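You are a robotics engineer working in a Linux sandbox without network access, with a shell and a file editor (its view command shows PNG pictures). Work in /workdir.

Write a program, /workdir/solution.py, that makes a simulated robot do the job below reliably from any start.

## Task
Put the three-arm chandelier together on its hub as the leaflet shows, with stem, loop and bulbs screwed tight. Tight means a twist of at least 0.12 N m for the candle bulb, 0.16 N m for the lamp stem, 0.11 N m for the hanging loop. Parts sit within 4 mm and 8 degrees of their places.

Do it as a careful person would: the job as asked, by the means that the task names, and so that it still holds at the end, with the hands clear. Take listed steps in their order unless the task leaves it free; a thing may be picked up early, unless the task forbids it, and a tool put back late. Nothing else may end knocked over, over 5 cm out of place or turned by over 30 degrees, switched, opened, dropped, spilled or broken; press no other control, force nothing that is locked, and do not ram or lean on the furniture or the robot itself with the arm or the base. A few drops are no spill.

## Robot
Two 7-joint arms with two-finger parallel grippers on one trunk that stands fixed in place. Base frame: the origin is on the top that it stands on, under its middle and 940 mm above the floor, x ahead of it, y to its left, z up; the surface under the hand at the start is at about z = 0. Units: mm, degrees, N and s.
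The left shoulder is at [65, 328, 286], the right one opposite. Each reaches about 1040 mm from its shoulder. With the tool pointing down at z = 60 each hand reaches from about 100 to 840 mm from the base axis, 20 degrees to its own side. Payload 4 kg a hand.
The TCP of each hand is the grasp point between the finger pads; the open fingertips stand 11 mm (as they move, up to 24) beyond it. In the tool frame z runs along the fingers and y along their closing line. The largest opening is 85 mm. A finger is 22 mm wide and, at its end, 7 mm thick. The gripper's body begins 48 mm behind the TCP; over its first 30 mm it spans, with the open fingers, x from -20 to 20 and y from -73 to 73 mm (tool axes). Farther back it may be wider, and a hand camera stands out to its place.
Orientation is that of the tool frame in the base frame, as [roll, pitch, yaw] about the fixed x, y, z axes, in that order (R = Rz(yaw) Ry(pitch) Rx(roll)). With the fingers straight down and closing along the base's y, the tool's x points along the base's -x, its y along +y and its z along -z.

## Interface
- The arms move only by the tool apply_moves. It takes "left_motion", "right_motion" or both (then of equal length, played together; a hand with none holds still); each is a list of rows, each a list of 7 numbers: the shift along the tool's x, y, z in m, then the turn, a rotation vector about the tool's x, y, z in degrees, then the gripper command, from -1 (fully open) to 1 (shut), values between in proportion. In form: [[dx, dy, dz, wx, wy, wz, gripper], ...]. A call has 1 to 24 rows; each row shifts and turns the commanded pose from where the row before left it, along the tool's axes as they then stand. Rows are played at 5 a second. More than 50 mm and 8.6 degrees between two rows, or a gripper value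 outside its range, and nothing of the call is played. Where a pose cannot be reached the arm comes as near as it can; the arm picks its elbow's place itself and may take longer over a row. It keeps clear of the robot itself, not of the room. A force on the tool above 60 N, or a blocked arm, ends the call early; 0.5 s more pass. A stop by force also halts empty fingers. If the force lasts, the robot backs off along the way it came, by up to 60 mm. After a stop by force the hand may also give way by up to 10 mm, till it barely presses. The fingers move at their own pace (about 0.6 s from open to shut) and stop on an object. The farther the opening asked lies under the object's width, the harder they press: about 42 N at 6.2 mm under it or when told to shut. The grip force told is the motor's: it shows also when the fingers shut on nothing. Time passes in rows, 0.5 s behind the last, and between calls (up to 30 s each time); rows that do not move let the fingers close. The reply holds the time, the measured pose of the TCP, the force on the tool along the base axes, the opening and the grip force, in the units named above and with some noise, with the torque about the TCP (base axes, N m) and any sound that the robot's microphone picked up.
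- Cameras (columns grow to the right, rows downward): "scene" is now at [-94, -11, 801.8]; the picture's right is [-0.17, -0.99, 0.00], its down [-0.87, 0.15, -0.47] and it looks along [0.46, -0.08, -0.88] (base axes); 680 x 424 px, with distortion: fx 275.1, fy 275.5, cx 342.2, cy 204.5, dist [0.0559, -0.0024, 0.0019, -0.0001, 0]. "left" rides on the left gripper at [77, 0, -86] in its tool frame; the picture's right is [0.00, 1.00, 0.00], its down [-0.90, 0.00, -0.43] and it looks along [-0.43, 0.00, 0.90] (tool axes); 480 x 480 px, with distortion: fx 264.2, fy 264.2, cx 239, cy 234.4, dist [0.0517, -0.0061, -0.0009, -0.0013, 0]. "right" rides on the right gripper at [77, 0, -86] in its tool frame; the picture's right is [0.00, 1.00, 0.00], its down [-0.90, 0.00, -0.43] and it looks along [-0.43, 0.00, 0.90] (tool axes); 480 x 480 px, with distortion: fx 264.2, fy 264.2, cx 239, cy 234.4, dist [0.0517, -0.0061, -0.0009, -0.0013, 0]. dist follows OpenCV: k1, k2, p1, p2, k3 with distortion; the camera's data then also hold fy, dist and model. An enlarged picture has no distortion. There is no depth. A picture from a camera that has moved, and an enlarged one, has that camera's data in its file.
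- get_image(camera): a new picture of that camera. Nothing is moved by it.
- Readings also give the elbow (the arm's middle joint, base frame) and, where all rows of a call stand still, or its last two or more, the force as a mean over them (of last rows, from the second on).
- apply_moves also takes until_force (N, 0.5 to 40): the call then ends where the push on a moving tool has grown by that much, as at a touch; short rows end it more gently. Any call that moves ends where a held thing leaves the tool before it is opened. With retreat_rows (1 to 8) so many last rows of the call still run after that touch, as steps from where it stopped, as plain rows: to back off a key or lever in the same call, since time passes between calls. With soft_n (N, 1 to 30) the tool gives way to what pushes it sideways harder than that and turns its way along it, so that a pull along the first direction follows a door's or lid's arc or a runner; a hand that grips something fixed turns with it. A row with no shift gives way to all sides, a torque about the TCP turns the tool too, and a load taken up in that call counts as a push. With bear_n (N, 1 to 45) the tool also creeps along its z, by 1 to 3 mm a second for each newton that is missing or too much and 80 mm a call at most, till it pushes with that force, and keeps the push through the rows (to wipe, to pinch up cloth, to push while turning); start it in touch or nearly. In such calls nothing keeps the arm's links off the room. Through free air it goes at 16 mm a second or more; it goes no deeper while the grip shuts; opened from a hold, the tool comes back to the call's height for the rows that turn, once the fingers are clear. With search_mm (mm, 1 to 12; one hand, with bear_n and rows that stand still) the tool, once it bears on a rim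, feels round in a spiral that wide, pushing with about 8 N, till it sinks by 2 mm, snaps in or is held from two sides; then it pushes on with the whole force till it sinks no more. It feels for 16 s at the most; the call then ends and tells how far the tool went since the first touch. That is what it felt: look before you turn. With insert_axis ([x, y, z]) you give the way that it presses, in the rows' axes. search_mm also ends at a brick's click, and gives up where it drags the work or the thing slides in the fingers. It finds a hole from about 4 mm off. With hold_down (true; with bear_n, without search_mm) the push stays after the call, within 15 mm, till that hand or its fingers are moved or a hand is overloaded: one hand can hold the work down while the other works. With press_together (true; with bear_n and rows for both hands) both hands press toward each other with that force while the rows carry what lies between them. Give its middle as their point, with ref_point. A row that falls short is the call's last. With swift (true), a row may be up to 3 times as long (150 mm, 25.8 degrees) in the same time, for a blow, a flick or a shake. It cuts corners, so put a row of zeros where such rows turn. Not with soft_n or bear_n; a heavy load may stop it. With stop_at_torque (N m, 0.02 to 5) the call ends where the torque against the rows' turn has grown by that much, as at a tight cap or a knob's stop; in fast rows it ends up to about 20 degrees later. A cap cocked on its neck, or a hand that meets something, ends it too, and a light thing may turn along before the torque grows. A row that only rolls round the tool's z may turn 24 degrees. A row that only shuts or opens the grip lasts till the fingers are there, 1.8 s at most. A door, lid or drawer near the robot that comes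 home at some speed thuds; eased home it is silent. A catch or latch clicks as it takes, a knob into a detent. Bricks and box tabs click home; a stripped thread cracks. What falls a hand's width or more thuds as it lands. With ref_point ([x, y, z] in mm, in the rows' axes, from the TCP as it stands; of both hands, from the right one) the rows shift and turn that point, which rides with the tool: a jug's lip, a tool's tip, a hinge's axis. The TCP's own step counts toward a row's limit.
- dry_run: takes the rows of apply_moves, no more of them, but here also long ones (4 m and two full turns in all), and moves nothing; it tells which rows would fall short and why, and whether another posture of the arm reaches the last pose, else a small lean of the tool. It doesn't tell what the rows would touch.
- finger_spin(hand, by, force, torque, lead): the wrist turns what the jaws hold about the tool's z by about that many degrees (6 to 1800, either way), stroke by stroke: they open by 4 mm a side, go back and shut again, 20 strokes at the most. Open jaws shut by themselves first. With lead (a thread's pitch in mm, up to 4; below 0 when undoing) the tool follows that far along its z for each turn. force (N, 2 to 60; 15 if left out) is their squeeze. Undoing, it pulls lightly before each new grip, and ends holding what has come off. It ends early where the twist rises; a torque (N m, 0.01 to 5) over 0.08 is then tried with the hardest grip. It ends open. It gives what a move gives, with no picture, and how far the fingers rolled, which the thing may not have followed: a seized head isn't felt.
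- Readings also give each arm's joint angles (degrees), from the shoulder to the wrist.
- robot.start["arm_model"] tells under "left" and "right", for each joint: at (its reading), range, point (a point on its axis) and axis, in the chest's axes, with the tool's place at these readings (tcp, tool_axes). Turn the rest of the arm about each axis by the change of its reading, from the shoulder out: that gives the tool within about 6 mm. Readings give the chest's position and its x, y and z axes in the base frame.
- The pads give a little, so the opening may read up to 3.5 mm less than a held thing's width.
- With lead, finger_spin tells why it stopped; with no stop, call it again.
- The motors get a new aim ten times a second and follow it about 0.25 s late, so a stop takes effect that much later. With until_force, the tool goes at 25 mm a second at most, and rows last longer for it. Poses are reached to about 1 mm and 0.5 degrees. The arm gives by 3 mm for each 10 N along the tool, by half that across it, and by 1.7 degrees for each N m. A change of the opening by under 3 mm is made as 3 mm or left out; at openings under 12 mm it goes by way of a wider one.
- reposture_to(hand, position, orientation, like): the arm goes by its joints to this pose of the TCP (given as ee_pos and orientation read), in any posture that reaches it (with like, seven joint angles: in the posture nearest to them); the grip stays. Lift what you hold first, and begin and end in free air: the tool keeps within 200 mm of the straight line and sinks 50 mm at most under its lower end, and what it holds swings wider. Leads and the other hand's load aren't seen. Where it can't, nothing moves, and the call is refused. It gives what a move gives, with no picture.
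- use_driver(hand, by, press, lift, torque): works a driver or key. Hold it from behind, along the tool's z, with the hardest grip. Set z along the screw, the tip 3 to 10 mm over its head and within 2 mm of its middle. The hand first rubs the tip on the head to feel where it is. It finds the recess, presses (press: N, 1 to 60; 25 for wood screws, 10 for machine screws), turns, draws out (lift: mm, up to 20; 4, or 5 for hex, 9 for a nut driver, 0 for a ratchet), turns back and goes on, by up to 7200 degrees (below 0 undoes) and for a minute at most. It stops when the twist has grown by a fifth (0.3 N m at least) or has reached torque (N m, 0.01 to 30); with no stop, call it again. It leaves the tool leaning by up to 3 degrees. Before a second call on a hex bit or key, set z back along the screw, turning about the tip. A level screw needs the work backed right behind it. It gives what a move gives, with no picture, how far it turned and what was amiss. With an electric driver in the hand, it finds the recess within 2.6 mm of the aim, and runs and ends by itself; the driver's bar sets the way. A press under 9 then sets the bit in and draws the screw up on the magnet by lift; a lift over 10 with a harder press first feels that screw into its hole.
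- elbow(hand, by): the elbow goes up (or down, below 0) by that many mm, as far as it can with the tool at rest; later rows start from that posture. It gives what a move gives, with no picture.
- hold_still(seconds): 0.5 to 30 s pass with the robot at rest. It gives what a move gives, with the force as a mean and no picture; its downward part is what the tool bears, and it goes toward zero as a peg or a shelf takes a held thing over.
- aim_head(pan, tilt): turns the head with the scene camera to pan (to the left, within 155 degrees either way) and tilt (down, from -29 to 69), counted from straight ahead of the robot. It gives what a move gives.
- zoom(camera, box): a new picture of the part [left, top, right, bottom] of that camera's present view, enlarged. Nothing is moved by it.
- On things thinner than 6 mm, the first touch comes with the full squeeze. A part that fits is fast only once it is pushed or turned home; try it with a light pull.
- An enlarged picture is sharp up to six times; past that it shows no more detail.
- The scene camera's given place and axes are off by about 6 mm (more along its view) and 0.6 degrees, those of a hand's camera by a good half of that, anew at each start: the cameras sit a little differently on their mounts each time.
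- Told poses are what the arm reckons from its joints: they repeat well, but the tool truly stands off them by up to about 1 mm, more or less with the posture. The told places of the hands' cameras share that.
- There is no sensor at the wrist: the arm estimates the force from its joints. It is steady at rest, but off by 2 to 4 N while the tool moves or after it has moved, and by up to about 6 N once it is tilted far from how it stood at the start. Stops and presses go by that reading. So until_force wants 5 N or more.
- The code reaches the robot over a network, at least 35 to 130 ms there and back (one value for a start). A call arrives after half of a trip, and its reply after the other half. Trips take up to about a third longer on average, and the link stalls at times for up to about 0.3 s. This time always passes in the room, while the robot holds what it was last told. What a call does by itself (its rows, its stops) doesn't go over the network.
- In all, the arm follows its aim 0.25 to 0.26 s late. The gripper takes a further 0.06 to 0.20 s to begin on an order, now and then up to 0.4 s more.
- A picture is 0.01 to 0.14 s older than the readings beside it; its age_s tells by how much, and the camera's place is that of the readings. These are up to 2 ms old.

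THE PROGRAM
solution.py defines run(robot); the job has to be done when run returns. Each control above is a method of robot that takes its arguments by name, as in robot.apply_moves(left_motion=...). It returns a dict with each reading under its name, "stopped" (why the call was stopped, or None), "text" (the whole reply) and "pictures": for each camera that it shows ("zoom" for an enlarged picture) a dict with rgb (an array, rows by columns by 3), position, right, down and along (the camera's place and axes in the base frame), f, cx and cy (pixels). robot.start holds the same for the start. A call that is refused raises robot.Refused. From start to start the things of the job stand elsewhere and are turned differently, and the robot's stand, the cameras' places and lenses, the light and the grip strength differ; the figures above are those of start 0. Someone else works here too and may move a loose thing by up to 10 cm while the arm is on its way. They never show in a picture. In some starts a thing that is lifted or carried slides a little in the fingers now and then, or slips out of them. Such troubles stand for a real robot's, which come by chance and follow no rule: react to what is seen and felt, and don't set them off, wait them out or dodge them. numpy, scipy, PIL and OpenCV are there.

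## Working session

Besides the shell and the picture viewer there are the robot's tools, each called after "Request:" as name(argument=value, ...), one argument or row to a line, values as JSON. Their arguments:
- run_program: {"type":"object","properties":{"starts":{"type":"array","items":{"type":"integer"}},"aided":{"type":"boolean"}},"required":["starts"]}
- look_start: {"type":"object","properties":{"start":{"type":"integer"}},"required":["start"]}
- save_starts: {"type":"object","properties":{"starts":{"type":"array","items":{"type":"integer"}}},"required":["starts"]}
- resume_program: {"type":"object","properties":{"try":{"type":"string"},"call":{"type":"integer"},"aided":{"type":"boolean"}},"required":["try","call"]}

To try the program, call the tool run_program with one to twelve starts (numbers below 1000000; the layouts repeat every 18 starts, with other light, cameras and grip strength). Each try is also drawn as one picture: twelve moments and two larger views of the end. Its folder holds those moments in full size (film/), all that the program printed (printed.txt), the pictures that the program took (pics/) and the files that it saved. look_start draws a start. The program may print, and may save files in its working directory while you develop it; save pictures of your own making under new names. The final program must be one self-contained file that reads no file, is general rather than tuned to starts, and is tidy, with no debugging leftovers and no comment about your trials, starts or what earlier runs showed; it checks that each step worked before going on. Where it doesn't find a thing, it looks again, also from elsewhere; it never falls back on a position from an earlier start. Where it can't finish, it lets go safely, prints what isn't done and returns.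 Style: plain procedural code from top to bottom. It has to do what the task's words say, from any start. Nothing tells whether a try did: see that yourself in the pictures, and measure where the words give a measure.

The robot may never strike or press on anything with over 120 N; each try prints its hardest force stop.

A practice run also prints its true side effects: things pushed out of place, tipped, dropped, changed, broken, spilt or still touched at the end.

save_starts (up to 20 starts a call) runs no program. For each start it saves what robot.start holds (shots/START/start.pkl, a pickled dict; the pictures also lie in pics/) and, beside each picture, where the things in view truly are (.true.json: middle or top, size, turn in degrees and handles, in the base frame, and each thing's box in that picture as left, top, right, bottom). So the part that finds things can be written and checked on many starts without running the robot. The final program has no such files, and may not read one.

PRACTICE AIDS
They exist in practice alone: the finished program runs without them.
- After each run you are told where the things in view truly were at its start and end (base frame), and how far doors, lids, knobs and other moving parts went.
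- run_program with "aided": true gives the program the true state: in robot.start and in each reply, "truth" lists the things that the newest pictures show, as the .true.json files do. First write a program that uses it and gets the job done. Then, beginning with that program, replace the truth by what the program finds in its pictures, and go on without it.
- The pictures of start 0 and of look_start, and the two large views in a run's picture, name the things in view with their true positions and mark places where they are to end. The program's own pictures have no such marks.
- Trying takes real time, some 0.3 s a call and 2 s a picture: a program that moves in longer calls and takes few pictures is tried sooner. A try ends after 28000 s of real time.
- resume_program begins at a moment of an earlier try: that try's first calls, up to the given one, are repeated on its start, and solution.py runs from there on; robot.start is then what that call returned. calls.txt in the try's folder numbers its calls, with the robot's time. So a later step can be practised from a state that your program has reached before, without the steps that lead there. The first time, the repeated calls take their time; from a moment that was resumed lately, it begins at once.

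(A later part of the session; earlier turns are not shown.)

```bash
cd /workdir && sed -n 1,420p solution.py
```

```text
"""Puts the three-arm chandelier together on its hub, in the order of the leaflet.

Parts are found and measured by fitting their known outlines to the edges in pictures from
several sides. Lying parts are passed from hand to hand to get them upright. Lengths are in mm,
angles in degrees, and poses are 4 x 4 matrices in the base frame unless they are named otherwise.
"""
import heapq
from collections import Counter
from functools import lru_cache
from itertools import accumulate, count, permutations, product

import cv2
import numpy as np
from scipy.spatial import ConvexHull
from scipy.spatial.transform import Rotation

# ---------------------------------------------------------------- poses

X, Y, Z = np.eye(3)


def unit(v):
    return v / np.maximum(np.linalg.norm(v, axis=-1, keepdims=True), 1e-9)


def pose(rotation=np.eye(3), place=(0, 0, 0)):
    T = np.eye(4)
    T[:3, :3], T[:3, 3] = rotation, place
    return T


def shift(x, y, z):
    return pose(place=(x, y, z))


def turn(axis, angle):
    return pose(cv2.Rodrigues(np.radians(angle) * np.asarray(axis, float))[0])


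def twist(v):
    """The pose made by a shift v[:3] and a rotation vector v[3:] in radians."""
    return pose(cv2.Rodrigues(np.array(v[3:], float))[0], v[:3])


def inverse(T):
    return pose(T[:3, :3].T, -T[:3, :3].T @ T[:3, 3])


def carry(T, points):
    return np.asarray(points, float) @ T[:3, :3].T + T[:3, 3]


def frame(z, x, place=(0, 0, 0)):
    """The pose with this z axis whose x axis comes nearest to x."""
    z = unit(np.asarray(z, float))
    y = unit(np.cross(z, x))
    return pose(np.stack([np.cross(y, z), y, z], 1), place)


def angle_between(a, b):
    return np.degrees(np.arccos(np.clip(unit(a) @ unit(b), -1, 1)))


def apart(A, B):
    """Distance and angle between two poses."""
    cosine = (np.trace(A[:3, :3].T @ B[:3, :3]) - 1) / 2
    return np.linalg.norm(A[:3, 3] - B[:3, 3]), np.degrees(np.arccos(np.clip(cosine, -1, 1)))


def between(A, B, share):
    """The pose a share of the way from A to a pose B that is near it."""
    mixed = A * (1 - share) + B * share
    return frame(mixed[:3, 2], mixed[:3, 0], mixed[:3, 3])


# ---------------------------------------------------------------- the parts' shapes
# Each part has z up as it sits in the lamp, and its origin on the axis by which it is joined.
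# ("round", x, profile): the (radius, z) profile turned about the upright through (x, 0).
# ("tube", radius, path): a round bar along an (x, z) path.  ("box", low corner, high corner).
# ("marks", corners): a line that is seen on the surface.

RING = [(15.1 * np.sin(a), 33.0 + 15.1 * np.cos(a)) for a in np.linspace(0, 2 * np.pi, 17)]
SLOT_RADIUS = 19.0
SOCKET_X = 96.0
SLOT = [(SLOT_RADIUS + a * 4.13, b * 4.13, 0) for a, b in ((1, 1), (-1, 1), (-1, -1), (1, -1), (1, 1))]
SHAPES = {
    "hub": [("round", 0, [(0, -28), (28, -28), (29, -26), (29, -1.9), (28, 0), (4.85, 0), (4.85, 38.3), (4, 40),
                          (0, 40)])]
           + [("marks", carry(turn(Z, a), SLOT)) for a in (0, 120, 240)],
    "arm": [("box", (-4, -4, -20), (4, 4, 0)), ("box", (-9, -6.9, 0), (9.3, 6.9, 7.8)),
            ("tube", 3.5, [(9.5, 4), (19, 3.8), (27.3, 0.4), (35.9, -8.1), (47, -16.5), (61.7, -19.7), (77, -16.1),
                           (89.8, -8), (94.5, -0.7)]),
            ("round", SOCKET_X, [(0, 0.8), (4, 0.8), (15, 6), (15, 9), (9.45, 9), (9.45, 59), (8.2, 61), (6.3, 61),
                                 (6.3, 46), (0, 46)])],
    "cover": [("round", 0, [(5.55, 0), (29, 0), (29, 9), (22, 13), (12, 15.5), (5.55, 16), (5.55, 0)])],
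    "stem": [("round", 0, [(0, 20), (5.2, 20), (5.2, 0), (12.8, 0), (12.7, 4), (10.1, 11.6), (9.9, 21.4), (16, 33),
                           (15.9, 53.6), (8, 72.7), (8, 90.3), (11, 96.5), (10.9, 100.2), (3.7, 100.2), (3.7, 111),
                           (2.8, 112), (0, 112)])],
    "loop": [("round", 0, [(0, 13), (4.35, 13), (4.35, 0), (12, 0), (11.9, 8), (8.5, 14.7), (5.4, 18.2), (0, 18.2)]),
             ("tube", 3.45, RING)],
    "cup": [("round", 0, [(10.1, 0), (26, 0), (26, 13), (23.3, 13), (23.3, 3.5), (10.1, 3.5), (10.1, 0)])],
    "sleeve": [("round", 0, [(10.05, 0), (13.45, 0), (13.45, 46), (10.05, 46), (10.05, 0)])],
    "bulb": [("round", 0, [(0, 0), (2.5, 0), (5.6, 3), (5.6, 14), (9, 14), (10.5, 18), (11.5, 25), (15.5, 34),
                           (17.5, 44), (17.2, 53), (14, 66), (8, 79), (2.5, 86), (0, 86)])],
}
# The two boards with their holders, and the hub's jig, as boxes: x, y, length, width, bottom, top.
STANDS = {
    "arm board": [(0, 0, 265, 360, 0, 8.5)] + [(x, y, length, 24, 8.5, top) for y in (-105, 0, 105)
                                               for x, length, top in ((-87.5, 24, 40.5), (-25.5, 20, 17))],
    "trim board": [(0, 0, 235, 360, 0, 8.5), (-67.5, 130, 9, 9, 8.5, 22.5)]
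                  + [(80.5, y, 30, 30, 8.5, 26.5) for y in (-133, -44.5, 44.5)],
    "jig": [(0, 0, 130, 130, 0, 10), (0, 0, 70, 70, 10, 52)],
}
SHAPES.update({kind: [("box", (x - a / 2, y - b / 2, bottom), (x + a / 2, y + b / 2, top))
                      for x, y, a, b, bottom, top in boxes] for kind, boxes in STANDS.items()})
# Things that may stand near the work and are only kept clear of: a line that shows, and sections from the foot up.
CIRCLE = np.array([(np.cos(a), np.sin(a), 0) for a in np.linspace(0, 2 * np.pi, 25)])
EDGE = np.array([150 * Y, -150 * Y])
BYSTANDERS = {
    "leaflet": ([(80, 150, 143), *EDGE + 5 * Z, (80, -150, 143)], [EDGE - 2 * X, EDGE + (205, 0, 375)]),
    "bowl": (130.5 * CIRCLE + 95 * Z, [65 * CIRCLE, 112 * CIRCLE + 45 * Z, 135 * CIRCLE + 100 * Z]),
    "beaker": (39 * CIRCLE + 93 * Z, [39 * CIRCLE, 45 * CIRCLE + 102 * Z]),
}
SHAPES.update({kind: [("marks", line)] for kind, (line, _) in BYSTANDERS.items()})
PARTS = ["arm"] * 3 + ["cover", "stem", "loop"] + ["cup"] * 3 + ["sleeve"] * 3 + ["bulb"] * 3
FLAT = ("arm", "loop")
RINGS = ("cover", "cup", "sleeve")


def along(path, step):
    """Evenly spread points on a path, with its direction at each."""
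    points, ways = [], []
    path = np.asarray(path, float)
    for a, b in zip(path[:-1], path[1:]):
        n = int(np.linalg.norm(b - a) / step + 0.6)
        points += [a + (b - a) * (k + 0.5) / n for k in range(n)]
        ways += [unit(b - a)] * n
    return np.array(points), np.array(ways)


def path_distance(u, v, path):
    """Distance from plane points to a path, and whether the closed path encloses them."""
    distance, inside = np.full(u.shape, 1e6, np.float32), np.zeros(u.shape, bool)
    for (a, b), (c, d) in zip(path[:-1], path[1:]):
        if a == 0 and c == 0:
            continue
        s = np.clip(((u - a) * (c - a) + (v - b) * (d - b)) / ((c - a) ** 2 + (d - b) ** 2), 0, 1)
        distance = np.minimum(distance, np.hypot(u - a - s * (c - a), v - b - s * (d - b)))
        if b != d:
            inside ^= ((b > v) != (d > v)) & (u < a + (v - b) * (c - a) / (d - b))
    return distance, inside


def box_distance(points, low, high):
    out = np.maximum(np.asarray(low) - points, points - np.asarray(high))
    return np.linalg.norm(np.maximum(out, 0), axis=-1) + np.minimum(out.max(-1), 0)


def box_edges(low, high):
    picks = [np.array(p) for p in np.ndindex(2, 2, 2)]
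    return [(np.where(p, high, low), np.where(q, high, low)) for p in picks for q in picks
            if (q >= p).all() and (q - p).sum() == 1]


def surface_distance(kind, points):
    """Signed distance from points in a part's frame to its surface."""
    x, y, z = np.moveaxis(points, -1, 0)
    nearest = np.full(x.shape, 1e6)
    for form, *size in SHAPES[kind]:
        if form == "round":
            distance, inside = path_distance(np.hypot(x - size[0], y), z, size[1])
            nearest = np.minimum(nearest, np.where(inside, -distance, distance))
        elif form == "tube":
            nearest = np.minimum(nearest, np.hypot(path_distance(x, z, size[1])[0], y) - size[0])
        elif form == "box":
            nearest = np.minimum(nearest, box_distance(points, *size))
    return nearest


@lru_cache(None)
def bounds(kind):
    corners = []
    for form, *size in SHAPES[kind]:
        if form == "round":
            corners += [(size[0] + s * r, s * r, z) for r, z in size[1] for s in (-1, 1)]
        elif form == "tube":
            corners += [np.array([x, 0, z]) + s * size[0] for x, z in size[1] for s in (-1, 1)]
        else:
            corners += size if form == "box" else list(size[0])
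    return np.min(corners, 0).astype(float), np.max(corners, 0).astype(float)


@lru_cache(None)
def voxels(kind):
    """The inside of a part on a grid of half millimetres, and the grid's first point."""
    low, high = bounds(kind)
    xs, ys, zs = (np.arange(a - 1, b + 1.2, 0.5, dtype=np.float32) for a, b in zip(low, high))
    slabs = [surface_distance(kind, np.stack(np.meshgrid(part, ys, zs, indexing="ij"), -1)) < -0.45
             for part in np.array_split(xs, len(xs) // 4)]
    return np.concatenate(slabs), low - 1


@lru_cache(None)
def samples(kind, step):
    """The points from which a part's outline is drawn.

    creases: point, direction and the normals of both faces (opposed where the edge always shows);
    walls: x of the axis, radius, z and the profile's direction; bars: point, direction, radius.
    """
    creases, walls, bars = [np.zeros((0, 12))], [np.zeros((0, 5))], [np.zeros((0, 7))]
    for form, *size in SHAPES[kind]:
        lines = []
        if form == "round":
            profile = np.array(size[1], float)
            points, ways = along(profile, step)
            walls.append(np.c_[np.full(len(points), size[0]), points, ways][ways[:, 1] > 0.05])
            ways = unit(np.diff(profile, axis=0))
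            for (r, z), before, after in zip(profile[1:], ways, np.roll(ways, -1, 0)):
                a = np.linspace(0, 2 * np.pi, int(2 * np.pi * r / step), endpoint=False)
                out = np.stack([np.cos(a), np.sin(a), 0 * a], 1)
                first, second = (out * way[1] - Z * way[0] for way in (before, after))
                creases.append(np.c_[out * r + (size[0], 0, z), np.cross(Z, out), first,
                                     -first if before @ after < 0.75 else second])
        elif form == "tube":
            points, ways = along([(x, 0, z) for x, z in size[1]], step)
            bars.append(np.c_[points, ways, np.full(len(points), size[0])])
        elif form == "box":
            lines = box_edges(*size)
        else:
            lines = size
        for line in lines:
            points, ways = along(line, step)
            if len(points):
                creases.append(np.c_[points, ways, np.tile([1, 1, 1, -1, -1, -1], (len(points), 1))])
    return np.concatenate(creases), np.concatenate(walls), np.concatenate(bars)


def hidden_by_boxes(boxes, points, eye):
    way = (eye - points + 1e-9)[:, None]
    a, b = (boxes[:, 0] - points[:, None]) / way, (boxes[:, 1] - points[:, None]) / way
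    return (np.minimum(np.maximum(a, b).min(2), 1) > np.maximum(np.minimum(a, b).max(2), 0)).any(1)


def hidden_by(kind, points, eye):
    """Which points a part hides from an eye; all in the part's frame."""
    if kind in BYSTANDERS:
        return np.zeros(len(points), bool)
    if kind in STANDS:
        return hidden_by_boxes(np.array([box[1:] for box in SHAPES[kind]]) + [[0.3], [-0.3]], points, eye)
    filled, first = voxels(kind)
    low, high = bounds(kind)
    way = unit(eye - points) + 1e-9
    a, b = (low - points) / way, (high - points) / way
    enter, leave = np.maximum(np.minimum(a, b).max(1), 0), np.maximum(a, b).min(1)
    hidden = leave > enter
    if hidden.any():
        depth = enter[hidden, None] + (leave - enter)[hidden, None] * np.linspace(0.05, 1, 36) ** 1.5
        cell = np.rint((points[hidden, None] + depth[..., None] * way[hidden, None] - first) * 2)
        cell = np.clip(cell, 0, np.array(filled.shape) - 1).astype(int)
        hidden[hidden.copy()] = filled[cell[..., 0], cell[..., 1], cell[..., 2]].any(1)
    return hidden


def outline(kind, eye, step):
    """Points and directions of the edges that an eye sees on a part; all in the part's frame."""
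    creases, walls, bars = samples(kind, step)
    sight = eye - creases[:, :3]
    found = [creases[(sight * creases[:, 6:9]).sum(1) * (sight * creases[:, 9:]).sum(1) <= 0, :6]]
    x, r, z, dr, dz = walls.T
    cosine = (r - dr / dz * (z - eye[2])) / np.maximum(np.hypot(eye[0] - x, eye[1]), 1e-6)
    aside = unit(np.cross(bars[:, 3:6], eye - bars[:, :3])) * bars[:, 6:]
    for side in (-1, 1):
        a = np.arctan2(eye[1], eye[0] - x) + side * np.arccos(np.clip(cosine, -1, 1))
        c, s = np.cos(a), np.sin(a)
        found.append(np.stack([x + r * c, r * s, z, dr * c, dr * s, dz], 1)[abs(cosine) < 0.95])
        found.append(np.c_[bars[:, :3] + side * aside, bars[:, 3:6]])
    found = np.concatenate(found)
    found = found[abs((unit(eye - found[:, :3]) * found[:, 3:]).sum(1)) < 0.96]
    found = found[~hidden_by(kind, found[:, :3], eye)]
    return found[:, :3], found[:, 3:]


def middle(kind, T):
    return carry(T, np.mean(bounds(kind), 0))


@lru_cache(None)
def skin(kind):
    """Points spread over a part's surface, or over a stand's edges and the tops of its blocks."""
    if kind in BYSTANDERS:
        sections = BYSTANDERS[kind][1]
        return np.concatenate([along(line, 7)[0] for low, high in zip(sections, sections[1:])
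                               for line in np.linspace(low, high, int((high - low)[0, 2] / 6))])
    creases, walls, bars = samples(kind, 4.0)
    points = [creases[:, :3]]
    for x, r, z, _, _ in walls:
        a = np.linspace(0, 2 * np.pi, int(r * 1.3) + 3, endpoint=False)
        points.append(np.c_[x + r * np.cos(a), r * np.sin(a), z + 0 * a])
    for a in np.arange(6) * np.pi / 3:
        points.append(bars[:, :3] + bars[:, 6:] * (np.cos(a) * Y + np.sin(a) * np.cross(bars[:, 3:6], Y)))
    for x, y, length, width, _, top in STANDS.get(kind, [])[1:]:
        face = np.mgrid[x - length / 2:x + length / 2:6, y - width / 2:y + width / 2:6, top:top + 1]
        points.append(face.reshape(3, -1).T)
    return np.concatenate(points)


def gap(kind, T, other_kind, other_pose):
    """The least distance between a part and another thing; below zero where they overlap."""
    points = carry(inverse(other_pose) @ T, skin(kind))
    rough = box_distance(points, *bounds(other_kind))
    return rough.min() if rough.min() > 15 else surface_distance(other_kind, points[rough < 25]).min()


# ---------------------------------------------------------------- the robot's shape

LIMB_RADIUS = 52.0


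def fingertip(width):
    """How far the fingertips stand beyond the TCP at this opening."""
    return np.sqrt(57.5 ** 2 - (width / 2 - 5.5) ** 2) - 33


@lru_cache(200)
def hand_boxes(width):
    """The hand as boxes (low corner, high corner) in the tool frame: pads first, cameras last."""
    y, tip = width / 2, fingertip(width)
    finger = [((-11, y, tip - 38), (11, y + 7, tip)), ((-8, y + 6, tip - 45), (8, y + 13.5, tip - 6)),
              ((-19, y, -75), (19, y + 15, tip - 37)), ((-14, y + 12, -80), (14, y + 33, tip - 43)),
              ((-14, 20, -95), (14, 62 + width / 8, -52 + width / 8))]
    pairs = [box for (a, b, c), (d, e, f) in finger for box in (((a, b, c), (d, e, f)), ((a, -e, c), (d, -b, f)))]
    return np.array(pairs + [((-20, -43, -104), (20, 43, -48)), ((-38, -27, -260), (38, 27, -101)),
                             ((-27, -38, -260), (27, 38, -101)), ((-58, -18, -121), (-30, 18, -82)),
                             ((30, -46, -170), (80, 46, -136)), ((60, -20, -118), (100, 20, -82))], float)


@lru_cache(200)
def hand_skin(width, step):
    """Points along the edges of the hand's boxes."""
    return np.unique(np.concatenate([np.linspace(a, b, int(np.linalg.norm(b - a) / step) + 2)
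                                     for box in hand_boxes(width) for a, b in box_edges(*box)]), axis=0)


def hand_gap(tool, width, points, back=0.0):
    """How near the points come to a hand that backs off this far; all but its fingertips get 2 mm more room."""
    boxes = hand_boxes(width)
    low, high = boxes[:, 0] - back * Z, boxes[:, 1]
    points = carry(inverse(tool), points)
    points = points[((points > low.min(0) - 25) & (points < high.max(0) + 25)).all(1)]
    return (box_distance(points[:, None], low, high) - 2 * (np.arange(len(boxes)) > 3)).min(initial=25)


def hidden_by_hand(width, points, eye):
    """Which points a hand hides from an eye; all in the tool frame."""
    boxes = hand_boxes(width) + np.array([[-1.0], [1.0]])
    return hidden_by_boxes(boxes[box_distance(eye, boxes[:, 0], boxes[:, 1]) > 5], points, eye)


def hidden_by_limbs(limbs, points, eye):
    """Which points the arms hide from an eye, given points along their middles."""
    limbs = limbs - eye
    depth = unit(points - eye) @ limbs.T
    return (((limbs ** 2).sum(1) - depth ** 2 < LIMB_RADIUS ** 2) & (depth > 0)
            & (depth < np.linalg.norm(points - eye, axis=1, keepdims=True))).any(1)


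# ---------------------------------------------------------------- fitting outlines to pictures
# A view is a picture with its camera's pose ("eye"), its lens and the hands that may be in the way.

# The share of its outline that shows as edges on each kind of thing; bright metal shows the least.
SHOWING = {"arm": 0.62, "stem": 0.6, "bulb": 0.72, "cup": 0.76, "cover": 0.78, "sleeve": 0.84, "loop": 0.82,
           "hub": 0.75, "arm board": 0.7, "trim board": 0.65, "jig": 0.75, "leaflet": 0.95, "bowl": 0.8, "beaker": 0.85}
SURE, LIKELY, ABSENT = 0.88, 0.72, 0.5


def edge_field(rgb, blur):
    """Per pixel, the products xx, xy and yy of the colour gradient."""
    image = cv2.GaussianBlur(np.sqrt(rgb.astype(np.float32) + 12) * 20, (0, 0), blur)
    gx, gy = (cv2.Sobel(image, cv2.CV_32F, a, 1 - a, scale=0.125) for a in (1, 0))
    return np.stack([(gx * gx).mean(2), (gx * gy).mean(2), (gy * gy).mean(2)], -1)


def edge_strength(field, nx, ny):
    """The gradient across a line with this normal, and what is left of it if a slant is held against it."""
    xx, xy, yy = np.moveaxis(field, -1, 0)
    across = np.maximum(xx * nx * nx + 2 * xy * nx * ny + yy * ny * ny, 0)
    slope = np.sqrt(across)
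    return slope, np.maximum(slope - 2.2 * np.sqrt(np.maximum(xx + yy - across, 0)) - 0.3, 0)


def project(view, points):
    local = (points - view["eye"][:3, 3]) @ view["eye"][:3, :3]
    return local[..., :2] / np.maximum(local[..., 2:], 1) * view["f"] + view["centre"]


def visible(view, points, others=()):
    """Which points a view shows, with the robot and these other things (kind, pose) in the way."""
    eye = view["eye"][:3, 3]
    pixels = project(view, points)
    keep = ((pixels > 3) & (pixels < np.array(view["rgb"].shape[1::-1]) - 4)).all(1)
    keep &= ~hidden_by_limbs(view["limbs"], points, eye)
    for tool, width in view["hands"]:
        back = inverse(tool)
        keep &= ~hidden_by_hand(width, carry(back, points), carry(back, eye))
    for kind, T in others:
        back = inverse(T)
        keep &= ~hidden_by(kind, carry(back, points), carry(back, eye))
    return keep


def seen_outline(view, kind, T, step, others=()):
    """The part's outline in a view: its points in the room, their pixels and the normals there."""
    points, ways = outline(kind, carry(inverse(T), view["eye"][:3, 3]), step)
    points, ways = carry(T, points), ways @ T[:3, :3].T
    pixels = project(view, points)
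    normals = unit(project(view, points + 0.1 * ways) - pixels)[:, ::-1] * (1, -1)
    keep = visible(view, points, others)
    return points[keep], pixels[keep], normals[keep]
```

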